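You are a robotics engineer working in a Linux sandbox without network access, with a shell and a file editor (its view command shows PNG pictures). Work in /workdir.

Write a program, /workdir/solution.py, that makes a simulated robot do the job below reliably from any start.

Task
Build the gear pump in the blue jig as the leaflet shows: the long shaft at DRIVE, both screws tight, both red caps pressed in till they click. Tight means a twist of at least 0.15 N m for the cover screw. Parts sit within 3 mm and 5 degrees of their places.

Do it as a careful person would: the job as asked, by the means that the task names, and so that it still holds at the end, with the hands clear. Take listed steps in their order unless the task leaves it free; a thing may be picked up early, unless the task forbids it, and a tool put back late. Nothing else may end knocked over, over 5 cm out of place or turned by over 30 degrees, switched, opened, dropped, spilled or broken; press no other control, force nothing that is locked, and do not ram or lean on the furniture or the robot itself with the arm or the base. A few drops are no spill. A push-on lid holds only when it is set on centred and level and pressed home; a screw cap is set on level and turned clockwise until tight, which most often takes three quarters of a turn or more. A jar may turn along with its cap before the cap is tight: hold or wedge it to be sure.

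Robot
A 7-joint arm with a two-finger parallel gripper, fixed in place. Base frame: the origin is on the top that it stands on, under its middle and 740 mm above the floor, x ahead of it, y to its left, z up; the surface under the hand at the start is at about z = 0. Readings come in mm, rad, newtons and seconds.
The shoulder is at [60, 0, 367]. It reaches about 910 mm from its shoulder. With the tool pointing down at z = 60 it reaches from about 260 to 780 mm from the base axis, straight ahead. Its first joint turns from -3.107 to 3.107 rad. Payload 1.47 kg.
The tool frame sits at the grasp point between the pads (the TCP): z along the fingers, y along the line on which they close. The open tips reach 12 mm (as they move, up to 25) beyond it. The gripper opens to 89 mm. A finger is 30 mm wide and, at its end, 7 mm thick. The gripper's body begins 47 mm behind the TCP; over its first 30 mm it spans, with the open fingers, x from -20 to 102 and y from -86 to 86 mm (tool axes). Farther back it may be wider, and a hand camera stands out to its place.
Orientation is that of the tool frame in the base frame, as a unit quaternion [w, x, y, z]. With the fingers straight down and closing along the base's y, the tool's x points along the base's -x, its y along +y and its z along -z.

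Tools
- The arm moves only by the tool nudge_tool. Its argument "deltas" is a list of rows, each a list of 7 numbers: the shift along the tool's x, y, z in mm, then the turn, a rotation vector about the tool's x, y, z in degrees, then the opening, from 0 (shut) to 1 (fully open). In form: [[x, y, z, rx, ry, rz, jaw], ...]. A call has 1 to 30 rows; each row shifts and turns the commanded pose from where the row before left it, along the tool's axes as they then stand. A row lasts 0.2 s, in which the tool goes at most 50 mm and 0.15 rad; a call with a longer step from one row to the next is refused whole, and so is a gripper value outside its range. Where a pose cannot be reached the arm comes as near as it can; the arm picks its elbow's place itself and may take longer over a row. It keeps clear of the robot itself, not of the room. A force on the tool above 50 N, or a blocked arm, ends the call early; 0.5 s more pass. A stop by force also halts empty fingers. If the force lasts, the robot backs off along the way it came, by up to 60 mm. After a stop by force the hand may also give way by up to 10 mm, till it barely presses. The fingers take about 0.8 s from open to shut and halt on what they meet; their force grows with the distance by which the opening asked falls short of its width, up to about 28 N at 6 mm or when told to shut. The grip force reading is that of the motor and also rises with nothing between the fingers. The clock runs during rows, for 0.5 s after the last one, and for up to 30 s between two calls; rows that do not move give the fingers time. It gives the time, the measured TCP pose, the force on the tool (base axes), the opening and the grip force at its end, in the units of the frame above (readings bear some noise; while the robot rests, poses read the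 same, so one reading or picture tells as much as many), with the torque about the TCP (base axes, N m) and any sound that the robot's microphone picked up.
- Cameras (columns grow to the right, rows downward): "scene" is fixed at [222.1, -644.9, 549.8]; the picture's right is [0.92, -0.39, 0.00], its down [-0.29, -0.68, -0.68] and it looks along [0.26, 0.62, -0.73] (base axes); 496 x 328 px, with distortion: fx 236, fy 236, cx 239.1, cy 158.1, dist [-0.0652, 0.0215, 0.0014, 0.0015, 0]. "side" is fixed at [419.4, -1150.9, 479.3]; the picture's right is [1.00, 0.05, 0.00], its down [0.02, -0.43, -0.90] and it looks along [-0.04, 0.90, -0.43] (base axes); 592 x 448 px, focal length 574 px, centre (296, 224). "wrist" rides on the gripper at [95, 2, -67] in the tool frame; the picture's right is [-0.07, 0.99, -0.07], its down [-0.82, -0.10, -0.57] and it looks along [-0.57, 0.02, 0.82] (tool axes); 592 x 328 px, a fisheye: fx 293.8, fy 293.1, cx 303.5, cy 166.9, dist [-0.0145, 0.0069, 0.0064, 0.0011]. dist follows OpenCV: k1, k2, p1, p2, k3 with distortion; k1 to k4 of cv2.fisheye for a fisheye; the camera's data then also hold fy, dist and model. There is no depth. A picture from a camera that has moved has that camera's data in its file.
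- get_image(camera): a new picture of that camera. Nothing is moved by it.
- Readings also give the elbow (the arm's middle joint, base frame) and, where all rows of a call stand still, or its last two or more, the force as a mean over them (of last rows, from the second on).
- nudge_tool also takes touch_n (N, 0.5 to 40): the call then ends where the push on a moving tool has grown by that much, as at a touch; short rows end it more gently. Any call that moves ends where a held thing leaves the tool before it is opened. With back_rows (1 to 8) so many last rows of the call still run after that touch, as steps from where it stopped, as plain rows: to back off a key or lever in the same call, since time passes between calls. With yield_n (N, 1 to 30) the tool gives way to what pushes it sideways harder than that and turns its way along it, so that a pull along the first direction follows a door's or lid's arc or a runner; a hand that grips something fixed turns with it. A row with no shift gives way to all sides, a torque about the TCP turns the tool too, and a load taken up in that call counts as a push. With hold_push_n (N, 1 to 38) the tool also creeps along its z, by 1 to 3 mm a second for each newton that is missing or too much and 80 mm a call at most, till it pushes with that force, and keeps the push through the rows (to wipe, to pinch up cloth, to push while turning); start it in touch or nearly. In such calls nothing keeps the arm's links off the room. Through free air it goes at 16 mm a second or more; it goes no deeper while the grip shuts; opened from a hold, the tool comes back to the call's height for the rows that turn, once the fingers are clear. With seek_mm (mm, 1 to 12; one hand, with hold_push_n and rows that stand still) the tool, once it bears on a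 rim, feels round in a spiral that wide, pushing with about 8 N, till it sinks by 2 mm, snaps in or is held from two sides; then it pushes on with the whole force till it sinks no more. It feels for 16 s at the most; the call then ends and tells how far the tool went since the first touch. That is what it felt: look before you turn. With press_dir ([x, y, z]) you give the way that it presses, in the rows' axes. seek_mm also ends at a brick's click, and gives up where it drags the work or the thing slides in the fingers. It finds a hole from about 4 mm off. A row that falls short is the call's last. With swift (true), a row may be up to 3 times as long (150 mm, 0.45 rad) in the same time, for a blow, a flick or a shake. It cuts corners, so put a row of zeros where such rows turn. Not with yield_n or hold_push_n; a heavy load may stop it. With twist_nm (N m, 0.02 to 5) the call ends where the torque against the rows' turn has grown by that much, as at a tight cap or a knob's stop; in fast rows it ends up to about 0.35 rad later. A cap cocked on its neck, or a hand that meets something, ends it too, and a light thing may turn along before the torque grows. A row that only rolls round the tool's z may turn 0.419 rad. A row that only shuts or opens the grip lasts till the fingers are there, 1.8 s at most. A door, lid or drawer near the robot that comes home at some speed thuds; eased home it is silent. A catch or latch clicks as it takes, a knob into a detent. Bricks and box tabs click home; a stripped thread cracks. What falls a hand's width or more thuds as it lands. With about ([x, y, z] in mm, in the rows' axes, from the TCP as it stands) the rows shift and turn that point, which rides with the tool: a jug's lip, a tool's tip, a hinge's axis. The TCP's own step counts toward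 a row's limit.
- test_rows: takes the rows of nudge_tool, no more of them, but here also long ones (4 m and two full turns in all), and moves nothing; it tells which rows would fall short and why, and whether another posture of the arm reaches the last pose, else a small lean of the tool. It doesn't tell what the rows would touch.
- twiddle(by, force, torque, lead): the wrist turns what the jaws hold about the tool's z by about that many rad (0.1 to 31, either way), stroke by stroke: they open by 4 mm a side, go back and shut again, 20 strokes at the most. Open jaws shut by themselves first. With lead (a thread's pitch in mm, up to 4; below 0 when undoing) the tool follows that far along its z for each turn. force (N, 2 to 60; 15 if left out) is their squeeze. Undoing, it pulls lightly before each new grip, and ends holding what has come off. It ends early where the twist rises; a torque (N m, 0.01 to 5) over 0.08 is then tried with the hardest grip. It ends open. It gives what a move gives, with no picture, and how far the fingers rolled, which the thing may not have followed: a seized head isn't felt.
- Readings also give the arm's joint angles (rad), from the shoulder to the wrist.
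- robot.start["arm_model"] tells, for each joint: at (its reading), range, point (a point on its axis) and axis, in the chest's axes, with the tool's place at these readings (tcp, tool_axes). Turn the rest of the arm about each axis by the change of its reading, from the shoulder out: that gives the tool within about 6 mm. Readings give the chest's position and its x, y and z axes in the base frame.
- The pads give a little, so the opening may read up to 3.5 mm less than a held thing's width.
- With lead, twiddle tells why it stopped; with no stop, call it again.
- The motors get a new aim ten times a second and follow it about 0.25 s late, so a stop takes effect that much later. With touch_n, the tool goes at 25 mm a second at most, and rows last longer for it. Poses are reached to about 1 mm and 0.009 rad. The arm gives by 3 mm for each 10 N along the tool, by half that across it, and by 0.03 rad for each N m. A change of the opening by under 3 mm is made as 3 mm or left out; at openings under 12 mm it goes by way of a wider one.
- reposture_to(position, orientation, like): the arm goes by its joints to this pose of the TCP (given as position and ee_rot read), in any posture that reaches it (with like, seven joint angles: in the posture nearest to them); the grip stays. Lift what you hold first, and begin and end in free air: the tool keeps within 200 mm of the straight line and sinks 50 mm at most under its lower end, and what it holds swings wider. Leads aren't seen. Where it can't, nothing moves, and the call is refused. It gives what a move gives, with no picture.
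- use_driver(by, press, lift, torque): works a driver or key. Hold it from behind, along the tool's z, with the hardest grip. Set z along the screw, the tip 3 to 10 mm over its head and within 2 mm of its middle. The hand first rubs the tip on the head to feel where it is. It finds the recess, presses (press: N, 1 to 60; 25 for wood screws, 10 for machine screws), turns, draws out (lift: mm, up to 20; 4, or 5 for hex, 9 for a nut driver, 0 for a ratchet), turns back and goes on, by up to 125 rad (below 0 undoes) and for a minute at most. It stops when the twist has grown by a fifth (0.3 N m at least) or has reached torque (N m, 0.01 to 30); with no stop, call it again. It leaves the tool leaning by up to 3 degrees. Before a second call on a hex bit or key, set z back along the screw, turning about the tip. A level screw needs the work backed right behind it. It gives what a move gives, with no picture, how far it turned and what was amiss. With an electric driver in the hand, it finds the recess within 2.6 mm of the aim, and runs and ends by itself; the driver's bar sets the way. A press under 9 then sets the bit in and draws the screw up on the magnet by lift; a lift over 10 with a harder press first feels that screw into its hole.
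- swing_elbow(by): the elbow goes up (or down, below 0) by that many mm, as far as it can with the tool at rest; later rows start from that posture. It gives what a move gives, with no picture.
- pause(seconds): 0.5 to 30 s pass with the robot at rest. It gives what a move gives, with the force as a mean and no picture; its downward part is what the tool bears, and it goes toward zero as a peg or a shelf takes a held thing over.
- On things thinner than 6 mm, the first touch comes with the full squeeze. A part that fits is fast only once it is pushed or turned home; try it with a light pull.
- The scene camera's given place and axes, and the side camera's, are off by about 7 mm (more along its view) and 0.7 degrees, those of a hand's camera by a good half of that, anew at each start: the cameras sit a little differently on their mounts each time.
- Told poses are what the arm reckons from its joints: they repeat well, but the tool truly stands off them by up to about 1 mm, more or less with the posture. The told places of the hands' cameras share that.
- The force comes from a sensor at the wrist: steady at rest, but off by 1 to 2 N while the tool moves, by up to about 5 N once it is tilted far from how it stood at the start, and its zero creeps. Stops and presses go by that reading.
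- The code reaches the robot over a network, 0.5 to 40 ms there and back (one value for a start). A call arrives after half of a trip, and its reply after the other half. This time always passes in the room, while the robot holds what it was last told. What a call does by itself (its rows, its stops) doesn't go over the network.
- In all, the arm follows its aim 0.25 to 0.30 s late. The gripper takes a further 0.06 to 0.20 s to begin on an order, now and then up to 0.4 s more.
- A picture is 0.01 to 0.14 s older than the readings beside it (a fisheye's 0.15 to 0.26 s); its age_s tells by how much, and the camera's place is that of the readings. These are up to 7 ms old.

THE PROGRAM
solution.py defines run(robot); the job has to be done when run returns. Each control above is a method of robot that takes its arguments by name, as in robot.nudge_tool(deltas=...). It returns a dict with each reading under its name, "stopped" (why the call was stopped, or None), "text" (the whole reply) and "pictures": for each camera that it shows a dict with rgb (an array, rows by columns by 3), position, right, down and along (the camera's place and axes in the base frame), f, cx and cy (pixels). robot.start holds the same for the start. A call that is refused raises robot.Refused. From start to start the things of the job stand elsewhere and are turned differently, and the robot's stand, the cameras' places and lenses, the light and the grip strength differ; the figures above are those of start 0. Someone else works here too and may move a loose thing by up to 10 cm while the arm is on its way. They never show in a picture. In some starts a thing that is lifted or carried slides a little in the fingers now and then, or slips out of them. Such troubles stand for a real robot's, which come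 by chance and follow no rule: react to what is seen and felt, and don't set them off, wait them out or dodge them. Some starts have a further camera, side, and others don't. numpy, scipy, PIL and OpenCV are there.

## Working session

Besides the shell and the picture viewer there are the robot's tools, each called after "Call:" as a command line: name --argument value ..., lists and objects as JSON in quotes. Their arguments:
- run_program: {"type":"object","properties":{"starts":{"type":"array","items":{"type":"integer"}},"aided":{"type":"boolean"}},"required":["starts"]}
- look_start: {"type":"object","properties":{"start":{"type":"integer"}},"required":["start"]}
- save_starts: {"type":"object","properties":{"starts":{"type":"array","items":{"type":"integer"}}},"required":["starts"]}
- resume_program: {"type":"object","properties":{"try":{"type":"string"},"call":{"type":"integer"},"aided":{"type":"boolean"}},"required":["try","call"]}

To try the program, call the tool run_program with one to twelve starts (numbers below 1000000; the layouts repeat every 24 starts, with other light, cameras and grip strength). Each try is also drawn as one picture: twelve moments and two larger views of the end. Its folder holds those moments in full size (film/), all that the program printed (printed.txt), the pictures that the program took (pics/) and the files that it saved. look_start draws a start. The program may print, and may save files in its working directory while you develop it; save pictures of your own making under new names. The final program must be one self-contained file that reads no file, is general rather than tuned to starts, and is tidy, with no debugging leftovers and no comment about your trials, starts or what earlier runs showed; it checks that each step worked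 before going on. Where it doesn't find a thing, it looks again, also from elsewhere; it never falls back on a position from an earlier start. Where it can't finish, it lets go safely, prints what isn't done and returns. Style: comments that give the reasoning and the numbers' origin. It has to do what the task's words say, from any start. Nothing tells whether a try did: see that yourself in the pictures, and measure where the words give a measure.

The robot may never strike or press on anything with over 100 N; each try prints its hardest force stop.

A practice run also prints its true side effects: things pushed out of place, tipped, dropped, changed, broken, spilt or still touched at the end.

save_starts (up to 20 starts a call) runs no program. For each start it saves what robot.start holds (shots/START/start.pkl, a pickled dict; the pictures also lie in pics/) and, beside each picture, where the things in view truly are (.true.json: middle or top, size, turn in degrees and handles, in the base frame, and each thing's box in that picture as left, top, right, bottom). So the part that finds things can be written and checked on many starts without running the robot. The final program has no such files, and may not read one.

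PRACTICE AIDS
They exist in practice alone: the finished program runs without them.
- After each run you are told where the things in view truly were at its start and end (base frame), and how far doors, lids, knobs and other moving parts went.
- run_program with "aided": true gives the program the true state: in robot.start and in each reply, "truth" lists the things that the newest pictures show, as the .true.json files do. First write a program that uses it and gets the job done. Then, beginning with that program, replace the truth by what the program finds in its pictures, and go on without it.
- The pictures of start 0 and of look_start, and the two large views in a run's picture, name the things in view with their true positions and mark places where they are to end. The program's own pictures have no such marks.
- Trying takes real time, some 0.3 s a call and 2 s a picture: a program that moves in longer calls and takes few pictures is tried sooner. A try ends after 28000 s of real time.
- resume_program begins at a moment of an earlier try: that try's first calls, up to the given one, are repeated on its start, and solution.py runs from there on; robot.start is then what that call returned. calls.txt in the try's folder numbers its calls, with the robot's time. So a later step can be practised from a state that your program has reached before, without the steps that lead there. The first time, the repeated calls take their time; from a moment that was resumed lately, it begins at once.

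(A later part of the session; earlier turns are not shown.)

Call:
run_program --starts '[13,4]' --aided true

```text
start 13: the program ran to its end; ended at 85 s after 71 calls; force stops 0; side effects: none; picture: runs/018_start13/film.png
truly, at the start (base frame, mm): pump end plate middle [342.0, 84.0, 3.0], turned 112.0 degrees; pump housing middle [205.0, -173.0, 3.0], turned 98.0 degrees; drive gear middle [382.0, -342.0, 7.0], turned 128.0 degrees; idler gear middle [324.0, -481.0, 10.0], turned -27.0 degrees; pump cover middle [255.0, -350.0, 3.0], turned 136.0 degrees; bearing bush middle [237.0, -264.0, 1.0], turned -159.0 degrees; pump dowel middle [430.0, -364.0, 19.0], turned -45.0 degrees; bearing bush middle [475.0, -354.0, 1.0], turned -106.0 degrees; pump dowel middle [461.0, -395.0, 19.0], turned -45.0 degrees; cover screw middle [462.0, -443.0, -1.0], turned -167.0 degrees; cover screw middle [545.0, -540.0, -1.0], turned 148.0 degrees; port cap middle [461.0, -211.0, 2.0], turned 17.0 degrees; port cap middle [508.0, -222.0, 2.0], turned -159.0 degrees; yellow hex key middle [604.0, -402.0, 56.0], turned -45.0 degrees; leaflet middle [636.0, -97.0, 126.0], turned -50.0 degrees
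truly, at the end (base frame, mm): pump end plate middle [342.0, 84.0, 3.0], turned 112.0 degrees; pump housing middle [205.0, -173.0, 3.0], turned 98.0 degrees; drive gear middle [382.0, -342.0, 7.0], turned 128.0 degrees; idler gear middle [324.0, -481.0, 10.0], turned -27.0 degrees; pump cover middle [255.0, -350.0, 3.0], turned 136.0 degrees; bearing bush middle [237.0, -264.0, 1.0], turned -159.0 degrees; pump dowel middle [430.0, -364.0, 19.0], turned -45.0 degrees; bearing bush middle [475.0, -354.0, 1.0], turned -106.0 degrees; pump dowel middle [461.0, -395.0, 19.0], turned -45.0 degrees; cover screw middle [462.0, -443.0, -1.0], turned -167.0 degrees; cover screw middle [545.0, -540.0, -1.0], turned 148.0 degrees; port cap middle [461.0, -211.0, 2.0], turned 17.0 degrees; port cap middle [508.0, -222.0, 2.0], turned -159.0 degrees; leaflet middle [636.0, -97.0, 126.0], turned -50.0 degrees
jig 0.0 12.0 0.0 err [ 0.17 -0.07 -0.15 -0.11 -0.09 -0.03] None 1.0
jig 0.05520243975873418 [np.float32(-0.5843005), np.float32(0.81772614)] [ 334.38 -240.63    5.  ] -45.000000000000014
cal 0.0 0.0 0.0 err [-0.78  0.28  0.17  0.05  0.12  0.01] None 1.1
cal 0.0 0.0 0.0 err [ 0.21  0.11 -0.24  0.1   0.06  0.05] None 1.2
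cal 0.0 0.0 0.0 err [ 0.3   0.12  0.01 -0.    0.06  0.03] None 1.3
cal 0.0 0.0 0.0 err [ 0.41 -0.03 -0.16  0.03 -0.03 -0.08] None 1.3
cal 0.0 0.0 0.0 err [-0.09 -0.94  0.36  0.07 -0.06 -0.02] None 1.4
cal [ 330.84 -237.94    3.68  -44.93    0.48    1.53    1.15   -0.37   -0.23    0.48] 0.9383461475372314
touch 4.226715389429767 [0.  0.2 0.2]
survey -90.0 0.0 0.0 err [-0.05 -0.1  -0.11 -0.1  -0.03 -0.48] None 1.8
survey -30.0 0.0 25.0 err [-0.45  0.69 -0.16 -0.4  -0.32  0.1 ] None 2.0
survey 0.0 0.0 0.0 err [ 0.67  0.84 -0.17  0.    0.12  0.17] None 2.1
survey 0.0 0.0 0.0 err [-0.33 -0.02  0.53  0.09 -0.32  0.06] None 2.2
survey 0.0 0.0 0.0 err [ 0.32 -0.12 -0.61  0.14  0.01  0.03] None 2.2
cover screw 0.0 0.0 0.0 err [ 0.26  0.63 -0.14 -0.47 -0.4   0.14] None 2.3
cover screw 0.0 0.0 0.0 err [-0.41 -0.07  1.03 -0.01  0.18 -0.09] None 2.4
pump dowel 0.0 0.0 0.0 err [ 0.17  0.46 -0.57  0.24  0.13  0.04] None 2.5
bearing bush 0.0 0.0 0.0 err [-0.91 -0.01 -0.45  0.19  0.24  0.02] None 2.5
drive gear 0.0 0.0 0.0 err [ 0.75 -0.33 -0.21 -0.02 -0.4   0.09] None 2.6
pump cover 0.0 0.0 0.0 err [-0.28  0.89  0.13 -0.16  0.03  0.16] None 2.7
bearing bush 0.0 0.0 0.0 err [ 0.19 -0.27  0.15 -0.08 -0.05 -0.05] None 2.7
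pump housing -60.0 0.0 0.0 err [-0.47 -0.34  0.08  0.01 -0.01 -0.12] None 2.8
port cap 0.0 0.0 0.0 err [ 0.14  0.11 -0.17  0.06  0.06  0.31] None 2.9
port cap 0.0 0.0 0.0 err [-0.27 -0.18  0.13  0.2   0.09 -0.22] None 3.0
idler gear 0.0 0.0 0.0 err [-0.47 -0.44 -0.44 -0.17  0.28  0.01] None 3.0
pump end plate -30.0 0.0 0.0 err [-0.06 -0.15 -0.12 -0.01  0.19  0.05] None 3.1
done 15 [ 330.84 -237.94    3.68  -44.93    0.48    1.53    1.15   -0.37   -0.23    0.48] 0.9383461475372314 4.226715389429767

start 4: the program ran to its end; ended at 87 s after 73 calls; force stops 0; side effects: none; picture: runs/018_start4/film.png
truly, at the start (base frame, mm): pump end plate middle [214.0, -288.0, 2.0], turned 146.0 degrees; pump housing middle [397.0, -269.0, 2.0], turned 124.0 degrees; drive gear middle [398.0, -421.0, 6.0], turned 133.0 degrees; idler gear middle [431.0, -536.0, 14.0], turned 67.0 degrees; pump cover middle [231.0, -446.0, 2.0], turned -7.0 degrees; bearing bush middle [233.0, -153.0, 0.0], turned 87.0 degrees; pump dowel middle [441.0, -469.0, 18.0], turned -49.0 degrees; bearing bush middle [339.0, -414.0, 0.0], turned 33.0 degrees; pump dowel middle [470.0, -502.0, 18.0], turned -49.0 degrees; cover screw middle [542.0, -520.0, -2.0], turned 8.0 degrees; cover screw middle [549.0, -650.0, -2.0], turned -176.0 degrees; port cap middle [501.0, -264.0, 1.0], turned 65.0 degrees; port cap middle [586.0, -422.0, 1.0], turned -61.0 degrees; yellow hex key middle [612.0, -519.0, 55.0], turned -49.0 degrees
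truly, at the end (base frame, mm): pump end plate middle [214.0, -288.0, 2.0], turned 146.0 degrees; pump housing middle [397.0, -269.0, 2.0], turned 124.0 degrees; drive gear middle [398.0, -421.0, 6.0], turned 133.0 degrees; idler gear middle [431.0, -536.0, 14.0], turned 67.0 degrees; pump cover middle [231.0, -446.0, 2.0], turned -7.0 degrees; bearing bush middle [233.0, -153.0, 0.0], turned 87.0 degrees; pump dowel middle [441.0, -469.0, 18.0], turned -49.0 degrees; bearing bush middle [339.0, -414.0, 0.0], turned 33.0 degrees; pump dowel middle [470.0, -502.0, 18.0], turned -49.0 degrees; cover screw middle [542.0, -520.0, -2.0], turned 8.0 degrees; cover screw middle [549.0, -650.0, -2.0], turned -176.0 degrees; port cap middle [501.0, -264.0, 1.0], turned 65.0 degrees; port cap middle [586.0, -422.0, 1.0], turned -61.0 degrees; yellow hex key middle [612.0, -519.0, 55.0], turned -49.0 degrees; leaflet middle [621.0, -175.0, 126.0], turned -52.0 degrees
jig 0.0 0.0 0.0 err [ 0.31 -0.48  0.07  0.35 -0.21 -0.28] None 0.9
jig 0.12880264312318146 [np.float32(-0.6855149), np.float32(0.5709362)] [ 352.93 -334.44    5.  ] -49.84400177001955
cal 0.0 0.0 0.0 err [-0.06 -0.11  0.16  0.15  0.04  0.08] None 1.0
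cal 0.0 0.0 0.0 err [ 0.13 -0.3  -0.14  0.1   0.05 -0.38] None 1.1
cal 0.0 0.0 0.0 err [-0.44  0.63 -0.49  0.09  0.21  0.11] None 1.2
cal 0.0 0.0 0.0 err [-0.11 -0.51 -0.52 -0.08 -0.05  0.02] None 1.3
cal 0.0 0.0 0.0 err [ 0.04 -0.03  0.29 -0.01  0.03  0.07] None 1.4
cal [ 351.08 -335.13    3.43  -48.4     3.01    1.76    1.88    0.14    0.05   -1.02] 0.8859259486198425
touch 3.127295992323635 [ 0.1 -0.4  0.1]
survey 60.0 0.0 0.0 err [ 0.4  -0.45  0.5   0.06 -0.11  0.15] None 1.7
setback no clear way was found for the arm [ 288.12 -220.07  231.87] -30.0 0.0 [-1.56 -0.94  0.05  3.05  0.44  1.12 -1.93]
survey 30.0 0.0 0.0 err [ 0.52 -0.17  0.12 -0.07 -0.32  0.19] None 2.0
survey 0.0 0.0 0.0 err [ 0.08 -0.23 -0.15 -0.03 -0.11 -0.03] None 2.0
survey 0.0 0.0 0.0 err [ 0.86  0.42 -0.62 -0.07  0.16  0.25] None 2.1
survey 0.0 0.0 0.0 err [-0.2   0.22  0.28  0.08 -0.   -0.21] None 2.2
cover screw 0.0 0.0 0.0 err [-0.03 -0.25  0.1  -0.2  -0.32  0.05] None 2.3
cover screw 0.0 0.0 0.0 err [-0.6  -0.28  0.67  0.22  0.24 -0.13] None 2.4
pump dowel 0.0 0.0 0.0 err [-0.08 -0.53 -0.44  0.09 -0.06  0.13] None 2.4
idler gear 0.0 0.0 0.0 err [-0.17  0.54 -0.04  0.15 -0.01  0.19] None 2.5
drive gear 0.0 0.0 0.0 err [ 0.28 -1.06 -0.33 -0.31 -0.01 -0.06] None 2.6
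bearing bush 0.0 0.0 0.0 err [-0.64  0.23  0.45  0.11  0.08  0.23] None 2.6
pump cover 0.0 0.0 0.0 err [ 0.62  0.18 -0.25  0.13  0.14 -0.16] None 2.7
pump end plate 0.0 0.0 0.0 err [ 0.26 -0.24  0.28  0.01 -0.15  0.11] None 2.8
bearing bush -30.0 0.0 0.0 err [ 0.23 -0.74  0.68  0.14  0.04 -0.09] None 2.8
pump housing 0.0 0.0 0.0 err [ 0.44 -0.23  0.12  0.13 -0.01 -0.25] None 2.9
port cap 0.0 0.0 0.0 err [-0.01 -0.21  0.2  -0.47 -0.13 -0.16] None 3.0
port cap 0.0 0.0 0.0 err [ 0.35  0.54 -0.22  0.15  0.1  -0.22] None 3.1
done 15 [ 351.08 -335.13    3.43  -48.4     3.01    1.76    1.88    0.14    0.05   -1.02] 0.8859259486198425 3.127295992323635
```

```bash
cd /workdir; ls runs; cat runs/018*/printed.txt
```

```text
003_start0
004_start0
006_start0
007_start0
008_start0
009_start0
010_start0
011_start0
012_start0
013_start0
014_start0
015_start0
016_start0
017_start0
018_start13
018_start4
jig 0.0 12.0 0.0 err [ 0.17 -0.07 -0.15 -0.11 -0.09 -0.03] None 1.0
jig 0.05520243975873418 [np.float32(-0.5843005), np.float32(0.81772614)] [ 334.38 -240.63    5.  ] -45.000000000000014
cal 0.0 0.0 0.0 err [-0.78  0.28  0.17  0.05  0.12  0.01] None 1.1
cal 0.0 0.0 0.0 err [ 0.21  0.11 -0.24  0.1   0.06  0.05] None 1.2
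cal 0.0 0.0 0.0 err [ 0.3   0.12  0.01 -0.    0.06  0.03] None 1.3
cal 0.0 0.0 0.0 err [ 0.41 -0.03 -0.16  0.03 -0.03 -0.08] None 1.3
cal 0.0 0.0 0.0 err [-0.09 -0.94  0.36  0.07 -0.06 -0.02] None 1.4
cal [ 330.84 -237.94    3.68  -44.93    0.48    1.53    1.15   -0.37   -0.23    0.48] 0.9383461475372314
touch 4.226715389429767 [0.  0.2 0.2]
survey -90.0 0.0 0.0 err [-0.05 -0.1  -0.11 -0.1  -0.03 -0.48] None 1.8
survey -30.0 0.0 25.0 err [-0.45  0.69 -0.16 -0.4  -0.32  0.1 ] None 2.0
survey 0.0 0.0 0.0 err [ 0.67  0.84 -0.17  0.    0.12  0.17] None 2.1
survey 0.0 0.0 0.0 err [-0.33 -0.02  0.53  0.09 -0.32  0.06] None 2.2
survey 0.0 0.0 0.0 err [ 0.32 -0.12 -0.61  0.14  0.01  0.03] None 2.2
cover screw 0.0 0.0 0.0 err [ 0.26  0.63 -0.14 -0.47 -0.4   0.14] None 2.3
cover screw 0.0 0.0 0.0 err [-0.41 -0.07  1.03 -0.01  0.18 -0.09] None 2.4
pump dowel 0.0 0.0 0.0 err [ 0.17  0.46 -0.57  0.24  0.13  0.04] None 2.5
bearing bush 0.0 0.0 0.0 err [-0.91 -0.01 -0.45  0.19  0.24  0.02] None 2.5
drive gear 0.0 0.0 0.0 err [ 0.75 -0.33 -0.21 -0.02 -0.4   0.09] None 2.6
pump cover 0.0 0.0 0.0 err [-0.28  0.89  0.13 -0.16  0.03  0.16] None 2.7
bearing bush 0.0 0.0 0.0 err [ 0.19 -0.27  0.15 -0.08 -0.05 -0.05] None 2.7
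pump housing -60.0 0.0 0.0 err [-0.47 -0.34  0.08  0.01 -0.01 -0.12] None 2.8
port cap 0.0 0.0 0.0 err [ 0.14  0.11 -0.17  0.06  0.06  0.31] None 2.9
port cap 0.0 0.0 0.0 err [-0.27 -0.18  0.13  0.2   0.09 -0.22] None 3.0
idler gear 0.0 0.0 0.0 err [-0.47 -0.44 -0.44 -0.17  0.28  0.01] None 3.0
pump end plate -30.0 0.0 0.0 err [-0.06 -0.15 -0.12 -0.01  0.19  0.05] None 3.1
done 15 [ 330.84 -237.94    3.68  -44.93    0.48    1.53    1.15   -0.37   -0.23    0.48] 0.9383461475372314 4.226715389429767
jig 0.0 0.0 0.0 err [ 0.31 -0.48  0.07  0.35 -0.21 -0.28] None 0.9
jig 0.12880264312318146 [np.float32(-0.6855149), np.float32(0.5709362)] [ 352.93 -334.44    5.  ] -49.84400177001955
cal 0.0 0.0 0.0 err [-0.06 -0.11  0.16  0.15  0.04  0.08] None 1.0
cal 0.0 0.0 0.0 err [ 0.13 -0.3  -0.14  0.1   0.05 -0.38] None 1.1
cal 0.0 0.0 0.0 err [-0.44  0.63 -0.49  0.09  0.21  0.11] None 1.2
cal 0.0 0.0 0.0 err [-0.11 -0.51 -0.52 -0.08 -0.05  0.02] None 1.3
cal 0.0 0.0 0.0 err [ 0.04 -0.03  0.29 -0.01  0.03  0.07] None 1.4
cal [ 351.08 -335.13    3.43  -48.4     3.01    1.76    1.88    0.14    0.05   -1.02] 0.8859259486198425
touch 3.127295992323635 [ 0.1 -0.4  0.1]
survey 60.0 0.0 0.0 err [ 0.4  -0.45  0.5   0.06 -0.11  0.15] None 1.7
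setback no clear way was found for the arm [ 288.12 -220.07  231.87] -30.0 0.0 [-1.56 -0.94  0.05  3.05  0.44  1.12 -1.93]
survey 30.0 0.0 0.0 err [ 0.52 -0.17  0.12 -0.07 -0.32  0.19] None 2.0
survey 0.0 0.0 0.0 err [ 0.08 -0.23 -0.15 -0.03 -0.11 -0.03] None 2.0
survey 0.0 0.0 0.0 err [ 0.86  0.42 -0.62 -0.07  0.16  0.25] None 2.1
survey 0.0 0.0 0.0 err [-0.2   0.22  0.28  0.08 -0.   -0.21] None 2.2
cover screw 0.0 0.0 0.0 err [-0.03 -0.25  0.1  -0.2  -0.32  0.05] None 2.3
cover screw 0.0 0.0 0.0 err [-0.6  -0.28  0.67  0.22  0.24 -0.13] None 2.4
pump dowel 0.0 0.0 0.0 err [-0.08 -0.53 -0.44  0.09 -0.06  0.13] None 2.4
idler gear 0.0 0.0 0.0 err [-0.17  0.54 -0.04  0.15 -0.01  0.19] None 2.5
drive gear 0.0 0.0 0.0 err [ 0.28 -1.06 -0.33 -0.31 -0.01 -0.06] None 2.6
bearing bush 0.0 0.0 0.0 err [-0.64  0.23  0.45  0.11  0.08  0.23] None 2.6
pump cover 0.0 0.0 0.0 err [ 0.62  0.18 -0.25  0.13  0.14 -0.16] None 2.7
pump end plate 0.0 0.0 0.0 err [ 0.26 -0.24  0.28  0.01 -0.15  0.11] None 2.8
bearing bush -30.0 0.0 0.0 err [ 0.23 -0.74  0.68  0.14  0.04 -0.09] None 2.8
pump housing 0.0 0.0 0.0 err [ 0.44 -0.23  0.12  0.13 -0.01 -0.25] None 2.9
port cap 0.0 0.0 0.0 err [-0.01 -0.21  0.2  -0.47 -0.13 -0.16] None 3.0
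port cap 0.0 0.0 0.0 err [ 0.35  0.54 -0.22  0.15  0.1  -0.22] None 3.1
done 15 [ 351.08 -335.13    3.43  -48.4     3.01    1.76    1.88    0.14    0.05   -1.02] 0.8859259486198425 3.127295992323635
```

```bash
cd /workdir && ls && cat build.py && cat src/01_geometry.py && cat src/03_robot.py
```

```text
__pycache__
ba0.py
base0.py
build.py
dev
exp0.py
fitc.py
kin0.py
main.py
mont.py
mount0.npy
pics
runs
shots
solution.py
src
start0
t1.py
tools.py
tr.py
v
import glob,sys
src=''.join(open(f).read() for f in sorted(glob.glob('/workdir/src/[0-9]*.py'))).rstrip()+'\n'
open('/workdir/main.py','w').write(src)
if len(sys.argv)>1:
    open('/workdir/solution.py','w').write(src+(''.join('\n\n'+open(f).read() for f in sys.argv[1:] if f!='final')))
"""Builds the gear pump in the blue jig, in the order of the leaflet.

The wrist camera finds the jig and is calibrated on it, then finds the parts by their colour and
outline. Each part is looked at again just before it is taken. Grips and paths are chosen against
a height map of the bench. Each step is checked by touch, by sound or by the wrist's torque.

Lengths are in mm, forces in N, angles in degrees (joint angles in rad). A pose is a 4 x 4 matrix
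in the base frame; the helpers also take stacks of poses.
"""
import itertools

import cv2
import numpy as np
from scipy.optimize import least_squares
from scipy.spatial.transform import Rotation


class Setback(Exception):
    """One attempt went wrong; the step can be tried again after a new look."""


class CannotFinish(Exception):
    """The job has to be left unfinished."""


# ---------------------------------------------------------------------------------------------
# Geometry
# ---------------------------------------------------------------------------------------------

def shift(x, y, z):
    offset = np.stack(np.broadcast_arrays(x, y, z), -1)
    pose = np.tile(np.eye(4), offset.shape[:-1] + (1, 1))
    pose[..., :3, 3] = offset
    return pose


def spin(axis, degrees):
    angle = np.radians(np.asarray(degrees, float))
    i, j = {"x": (1, 2), "y": (2, 0), "z": (0, 1)}[axis]
    pose = np.tile(np.eye(4), angle.shape + (1, 1))
    pose[..., i, i] = pose[..., j, j] = np.cos(angle)
    pose[..., j, i], pose[..., i, j] = np.sin(angle), -np.sin(angle)
    return pose


def rigid(position, rotation):
    pose = shift(*position)
    pose[:3, :3] = rotation
    return pose


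def twist(values):
    """The pose for a shift and a rotation vector (degrees), given as six numbers."""
    return rigid(values[:3], Rotation.from_rotvec(np.radians(values[3:6])).as_matrix())


def untwist(pose):
    return np.r_[pose[:3, 3], np.degrees(Rotation.from_matrix(pose[:3, :3]).as_rotvec())]


inverse = np.linalg.inv


def place(pose, points):
    return np.asarray(points, float) @ np.swapaxes(pose[..., :3, :3], -1, -2) + pose[..., None, :3, 3]


def point(pose, x=0.0, y=0.0, z=0.0):
    return (pose @ np.array([x, y, z, 1.0]))[..., :3]


def raised(pose, height):
    return shift(0, 0, height) @ pose


def facing(heading, lean=0.0):
    """Tool axes. The camera looks toward the heading; a lean above 0 swings the fingers that way."""
    return spin("z", heading) @ spin("y", 180 - np.asarray(lean, float))


def bearing(vector):
    return np.degrees(np.arctan2(vector[..., 1], vector[..., 0]))


def heading_of(pose):
    """The heading of a tool pose, or the yaw of a part: both keep their y axis level."""
    return bearing(pose[..., :3, 1]) - 90


def tilt_of(pose):
    return np.degrees(np.arccos(np.clip(pose[..., 2, 2], -1, 1)))


def wrap(degrees, period=360):
    return (degrees + period / 2) % period - period / 2


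def unit(vectors):
    return vectors / (np.linalg.norm(vectors, axis=-1, keepdims=True) + 1e-9)


def combinations(*axes):
    """All combinations of the given values, as one flat array for each axis."""
    return [grid.ravel() for grid in np.meshgrid(*[np.asarray(a, float) for a in axes], indexing="ij")]


def circle(x, y, z, radius, count=24):
    angle = np.arange(count) * 2 * np.pi / count
    return np.c_[x + radius * np.cos(angle), y + radius * np.sin(angle), np.full(count, float(z))]


def rectangle(x0, x1, y0, y1, z=0.0):
    return np.array([[x0, y0, z], [x1, y0, z], [x1, y1, z], [x0, y1, z]], float)


def loop(points):
    """An edge is a list of rows: a point and the edge's direction there. This one is closed."""
    return np.c_[points, unit(np.roll(points, -1, 0) - np.roll(points, 1, 0))]


def stretch(start, end, spacing=2.5):
    """A straight edge."""
    start, end = np.asarray(start, float), np.asarray(end, float)
    count = max(2, int(np.linalg.norm(end - start) / spacing))
    points = start + (np.arange(count)[:, None] + 0.5) / count * (end - start)
    return np.c_[points, np.tile(unit(end - start), (count, 1))]


# ---------------------------------------------------------------------------------------------
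# The robot's shape and the room around it
# ---------------------------------------------------------------------------------------------

def tip_reach(opening):
    """How far the fingertips stand beyond the TCP: they swing on 55 mm links, from 12 to 25 mm."""
    return np.sqrt(55 ** 2 - (np.asarray(opening) / 2 - 9.5) ** 2) - 30


def block(xs, ys, zs, spacing):
    axes = [np.linspace(a, b, int(np.ceil(abs(b - a) / spacing)) + 1) for a, b in (xs, ys, zs)]
    return np.stack(combinations(*axes), -1)


def both_sides(*blocks):
    points = np.vstack(blocks)
    return np.vstack([points, points * [1, -1, 1]])


def finger_points(opening):
    """The fingers in the tool frame: 30 wide, 7 thick at the end and 13 from 14 mm up."""
    inner, tip = opening / 2, tip_reach(opening)
    return both_sides(block((-15, 15), (inner, inner + 7), (tip - 7, tip), 4),
                      block((-15, 15), (inner, inner + 13), (tip - 35, tip - 14), 7))


# Gripper body, connector box, camera with its bracket, and wrist, as measured in side pictures.
HAND_BODY = np.vstack([block((-27, 27), (-50, 50), (-47, -75), 14),
                       block((-37, 37), (-52, 52), (-90, -150), 18),
                       block((-55, -30), (-20, 20), (-85, -125), 13),
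                       block((75, 110), (-18, 18), (-62, -105), 12),
                       block((40, 70), (-10, 10), (-95, -135), 15)]
                      + [circle(0, 0, z, 47, 14) for z in range(-165, -290, -20)])
WRIST_LENGTH = 247      # from the TCP back to the level of the sixth joint (arm_model)
WRIST_REACH = 712       # that point's reach from the shoulder, less 10 mm to keep the elbow bent


def body_points(opening):
    inner, tip = opening / 2, tip_reach(opening)
    return np.vstack([HAND_BODY,
                      both_sides(block((-18, 18), (inner + 2, inner + 18), (tip - 52, tip - 38), 12),
                                 block((-15, 15), (inner + 18, inner + 44), (-65, tip - 58), 14))])


class Chain:
    """Kinematics of the arm, from robot.start["arm_model"]. Works on stacks of postures."""

    def __init__(self, start, tool):
        model = start["arm_model"]
        chest = rigid(start["chest position"], np.array(start["chest axes"]).T)
        self.rest = np.array(model["at"])
        self.low, self.high = np.array(model["range"]).T
        self.points = place(chest, model["point"])
        self.axes = unit(np.array(model["axis"]) @ chest[:3, :3].T)
        self.skews = [np.cross(np.eye(3), axis) for axis in self.axes]
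        self.tool = tool
        self.shoulder = self.points[0]

    def forward(self, postures):
        """The tool's pose, and a point and the axis of each joint."""
        angles = np.atleast_2d(postures) - self.rest
        pose = np.tile(np.eye(4), (len(angles), 1, 1))
        points, axes = [], []
        for angle, centre, axis, skew in zip(angles.T, self.points, self.axes, self.skews):
            points.append(point(pose, *centre))
            axes.append(pose[:, :3, :3] @ axis)
            step = np.tile(np.eye(4), (len(angles), 1, 1))
            angle = angle[:, None, None]
            step[:, :3, :3] += np.sin(angle) * skew + (1 - np.cos(angle)) * (skew @ skew)
            step[:, :3, 3] = centre - step[:, :3, :3] @ centre
            pose = pose @ step
        return pose @ self.tool, np.stack(points, 1), np.stack(axes, 1)

    def follow(self, goals, postures, rounds=25):
        """Damped least squares from the given postures. Also tells which ones got there."""
        postures = np.array(np.atleast_2d(postures), float)
        scale = 300     # mm that count as much as one rad
        for left in range(rounds, 0, -1):
            pose, points, axes = self.forward(postures)
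            turn = goals[..., :3, :3] @ np.swapaxes(pose[:, :3, :3], 1, 2)
            error = np.c_[(goals[..., :3, 3] - pose[:, :3, 3]) / scale,
                          Rotation.from_matrix(turn).as_rotvec()][..., None]
            columns = np.concatenate([np.cross(axes, pose[:, None, :3, 3] - points) / scale, axes], 2)
            jacobian = np.swapaxes(columns, 1, 2)
            # The spare joint keeps the elbow up; the last rounds only close the error.
            drift = np.zeros(postures.shape + (1,))
            drift[:, 2, 0] = -0.3 * postures[:, 2] * (left > 10)
            gain = columns @ inverse(jacobian @ columns + 1e-3 * np.eye(6))
            step = (gain @ (error - jacobian @ drift) + drift)[..., 0]
            step *= np.minimum(1, 0.4 / (np.abs(step).max(1, keepdims=True) + 1e-9))
            postures = np.clip(postures + step, self.low + 0.08, self.high - 0.08)
        return postures, np.linalg.norm(error[..., 0], axis=1) * scale < 1

    def solve(self, goal):
        """Postures that reach the goal, the plainest first."""
        base = np.radians(bearing(point(goal, z=-WRIST_LENGTH) - self.shoulder))
        seeds = [[base, 0.3, 0, 1.8, forearm, 1.2, roll] for forearm in (-1, 0, 1) for roll in (-2, 0, 2)]
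        postures, there = self.follow(goal, seeds, 40)
        postures = postures[there & (np.abs(postures[:, 2]) < 0.6)]
        return postures[np.argsort(np.abs(postures[:, [2, 4, 6]]) @ [1, 0.3, 0.1])]

    def forearm_points(self, postures):
        """The underside of the wrist and the forearm, a tube of 58 mm radius."""
        joints = self.forward(postures)[1]
        share = np.linspace(0, 1, 7)[:, None]
        centres = np.concatenate([joints[:, 5:6] + share * (joints[:, 3:4] - joints[:, 5:6]),
                                  (joints[:, 5:6] + joints[:, 6:7]) / 2], 1)
        bowl = np.vstack([circle(0, 0, -10, 57, 8), circle(0, 0, -45, 37, 8), [[0, 0, -58]]])
        return (centres[:, :, None] + bowl).reshape(len(joints), -1, 3)


class HeightMap:
    """Everything on the bench stands on it, so one height for each square millimetre will do.

    An obstacle is a set of points: their hull in plan, as high as the highest of them. A pose that
    clears the map can also be reached and left straight from above.
    """
    CORNER = np.array([-500, -1100])
    SIZE = (2200, 1700)

    def __init__(self, table, obstacles):
        self.table = table
        self.obstacles = sorted(obstacles, key=lambda points: points[:, 2].max())
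        self.layers = {}

    def layer(self, margin):
        """The map with every obstacle grown sideways by the margin."""
        if margin not in self.layers:
            heights = np.full(self.SIZE, self.table, np.float32)
            rim = circle(0, 0, 0, max(margin - 0.5, 0), 12)[:, :2]      # drawing adds half a cell
            for points in self.obstacles:
                grown = (points[:, None, :2] + rim - self.CORNER).reshape(-1, 2)
                hull = cv2.convexHull(np.round(grown * 16).astype(np.int32))
                cv2.fillConvexPoly(heights, hull, float(points[:, 2].max()), shift=4)
            self.layers[margin] = heights
        return self.layers[margin]

    def above(self, points, margin):
        cells = np.round(points[..., :2] - self.CORNER).astype(np.int32)
        rows, columns = cells[..., 1].clip(0, self.SIZE[0] - 1), cells[..., 0].clip(0, self.SIZE[1] - 1)
        return points[..., 2] - self.layer(margin)[rows, columns]

    def headroom(self, points, margin):
        return self.above(points, margin).min(-1)

    def hides(self, points, eye):
        """Which points cannot be seen from the eye."""
        rays = points[..., None, :] + np.arange(3, 130, 4)[:, None] * unit(eye - points)[..., None, :]
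        return self.headroom(rays, 0) < 0


# The robot's own stand, the post on it and the arm's foot, as measured in the fixed cameras.
STAND = [rectangle(-140, 140, -135, 220, 105), circle(-105, 175, 900, 50), circle(60, 0, 420, 70)]


# ---------------------------------------------------------------------------------------------
# Moving the arm
# ---------------------------------------------------------------------------------------------

class Arm:
    """The robot's controls, in terms of poses."""
    MARGIN = 12         # kept all round on the way from place to place

    def __init__(self, robot):
        self.robot = robot
        self.take(robot.start)
        self.chain = Chain(robot.start, self.pose)
        self.opening = self.width       # the opening last asked for
        self.load = np.zeros((0, 3))    # points of the held part, in the tool frame

    def take(self, reply):
        w, x, y, z = reply["ee_rot"]
        self.pose = rigid(reply["position"], Rotation.from_quat([x, y, z, w]).as_matrix())
        self.posture = np.array(reply["joint angles"])
        self.force = np.array(reply["contact_force"])
        self.torque = np.array(reply["wrist_torque"])
        self.width = reply["width"]
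        self.stopped = reply.get("stopped") or ""
        self.sound = str(reply.get("heard", ""))

    @property
    def height(self):
        return self.pose[2, 3]

    @property
    def tip_height(self):
        return point(self.pose, z=tip_reach(self.width))[2]

    def row(self, motion=(0, 0, 0, 0, 0, 0), opening=None):
        opening = self.opening if opening is None else opening
        jaw = min(1.0, (opening + 0.5) / 89.3) if opening > 0 else 0.0   # from the width readings
        return [float(value) for value in motion] + [float(jaw)]

    def run(self, rows, **options):
        """Runs the rows, 30 to a call. Returns why they were stopped, or ""."""
        for first in range(0, len(rows), 30):
            self.take(self.robot.nudge_tool(deltas=rows[first:first + 30], **options))
            self.check_load()
            if self.stopped:
                break
        return self.stopped

    def check_load(self):
        if len(self.load) and ("left the tool" in self.stopped or self.width < 3):
            self.load = self.load[:0]
            raise Setback("the part slipped out of the fingers")

    def line(self, start, goal, step):
        """Rows for a straight move; 8 degrees a row is just under the 0.15 rad allowed."""
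        motion = untwist(inverse(start) @ goal)
        count = int(max(1, np.ceil(np.linalg.norm(motion[:3]) / step), np.ceil(np.linalg.norm(motion[3:]) / 8)))
        poses = [twist(motion * k / count) for k in range(count + 1)]
        return [self.row(untwist(inverse(a) @ b)) for a, b in zip(poses, poses[1:])]

    def move(self, *goals, step=40, **options):
        """Straight lines through the goals. A still row at each lets the lagging arm catch up."""
        rows = []
        for start, goal in zip((self.pose,) + goals, goals):
            rows += self.line(start, goal, step) + [self.row()]
        return self.run(rows, **options)

    def settle(self, goal):
        """Takes out what a move fell short by. Steps under 0.4 mm are lost in the joints."""
        for _ in range(2):
            error = untwist(inverse(self.pose) @ goal)
            if np.linalg.norm(point(goal)[:2] - point(self.pose)[:2]) > 0.4 or np.abs(error[3:]).max() > 0.5:
                self.move(goal)

    def feel(self, goal, step=2.5, force=3):
        """Creeps toward the goal and tells whether something was touched on the way.

        3 N is above the 1 to 2 N by which the reading is off in motion.
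        """
        return bool(self.move(goal, step=step, touch_n=force))

    def jaws(self, opening):
        self.opening = opening
        if opening > 0:
            self.load = self.load[:0]
        self.run([self.row()])

    def headroom(self, room, poses, opening):
        """The least height of the hand and its load over what lies within the margin."""
        points = np.vstack([finger_points(opening), body_points(opening), self.load])
        return room.headroom(place(poses, points), self.MARGIN)

    def posture_for(self, room, goal, lift=0):
        """A posture that reaches the goal clear of the room and can rise from there, or None."""
        if np.linalg.norm(point(goal, z=-WRIST_LENGTH) - self.chain.shoulder) > WRIST_REACH:
            return None
        for posture in self.chain.solve(goal)[:3]:
            if room.headroom(self.chain.forearm_points(posture), 0)[0] > 5:
                if not lift or self.chain.follow(raised(goal, lift), posture, 12)[1][0]:
                    return posture
        return None

    def route(self, room, goal, posture, opening):
        """The lowest way that clears the room: straight up, across by the joints, straight down."""
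        ends = np.stack([self.pose, goal])
        lowest = ends[:, 2, 3] + np.maximum(0, self.MARGIN - self.headroom(room, ends, opening))
        for level in np.arange(lowest.min(), 480, 15):
            tops = raised(ends, np.maximum(lowest, level) - ends[:, 2, 3])
            (first, last), there = self.chain.follow(tops, [self.posture, posture], 12)
            postures = first + np.linspace(0, 1, 41)[:, None] * (last - first)
            path = self.chain.forward(postures)[0]
            if (there[1] and self.headroom(room, path, opening).min() > self.MARGIN - 2
                    and room.headroom(self.chain.forearm_points(postures), 0).min() > 5):
                return tops, last, path
        raise Setback("no clear way was found for the arm")

    def travel(self, room, goal, opening=None):
        """Goes to the goal from above; on the way the jaws take the opening, if one is given."""
        posture = self.posture_for(room, goal)
        if posture is None:
            raise Setback("the arm cannot reach the pose")
        (top, over), last, path = self.route(room, goal, posture, max(self.width, opening or 0))
        rise = [top] if top[2, 3] > self.height + 1 else []
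        if np.abs(last - self.posture).max() < 0.6:
            # Over so short a way the straight line is as good as the joints' own.
            if rise:
                self.move(top)
            self.opening = self.opening if opening is None else opening
            self.move(over, goal)
        else:
            if rise:
                self.move(top)
            x, y, z, w = Rotation.from_matrix(over[:3, :3]).as_quat().tolist()
            try:
                self.take(self.robot.reposture_to(position=point(over).tolist(),
                                                  orientation=[w, x, y, z], like=last.tolist()))
                self.check_load()
            except self.robot.Refused:
                stations = [self.pose, *path[4:-1:4], over]
                self.run([row for a, b in zip(stations, stations[1:]) for row in self.line(a, b, 45)])
            if not self.stopped:
                self.opening = self.opening if opening is None else opening
                self.move(goal)
        if np.abs(untwist(inverse(self.pose) @ goal)).max() > 4:
            raise Setback(f"the arm did not get to its pose ({self.stopped})")
```

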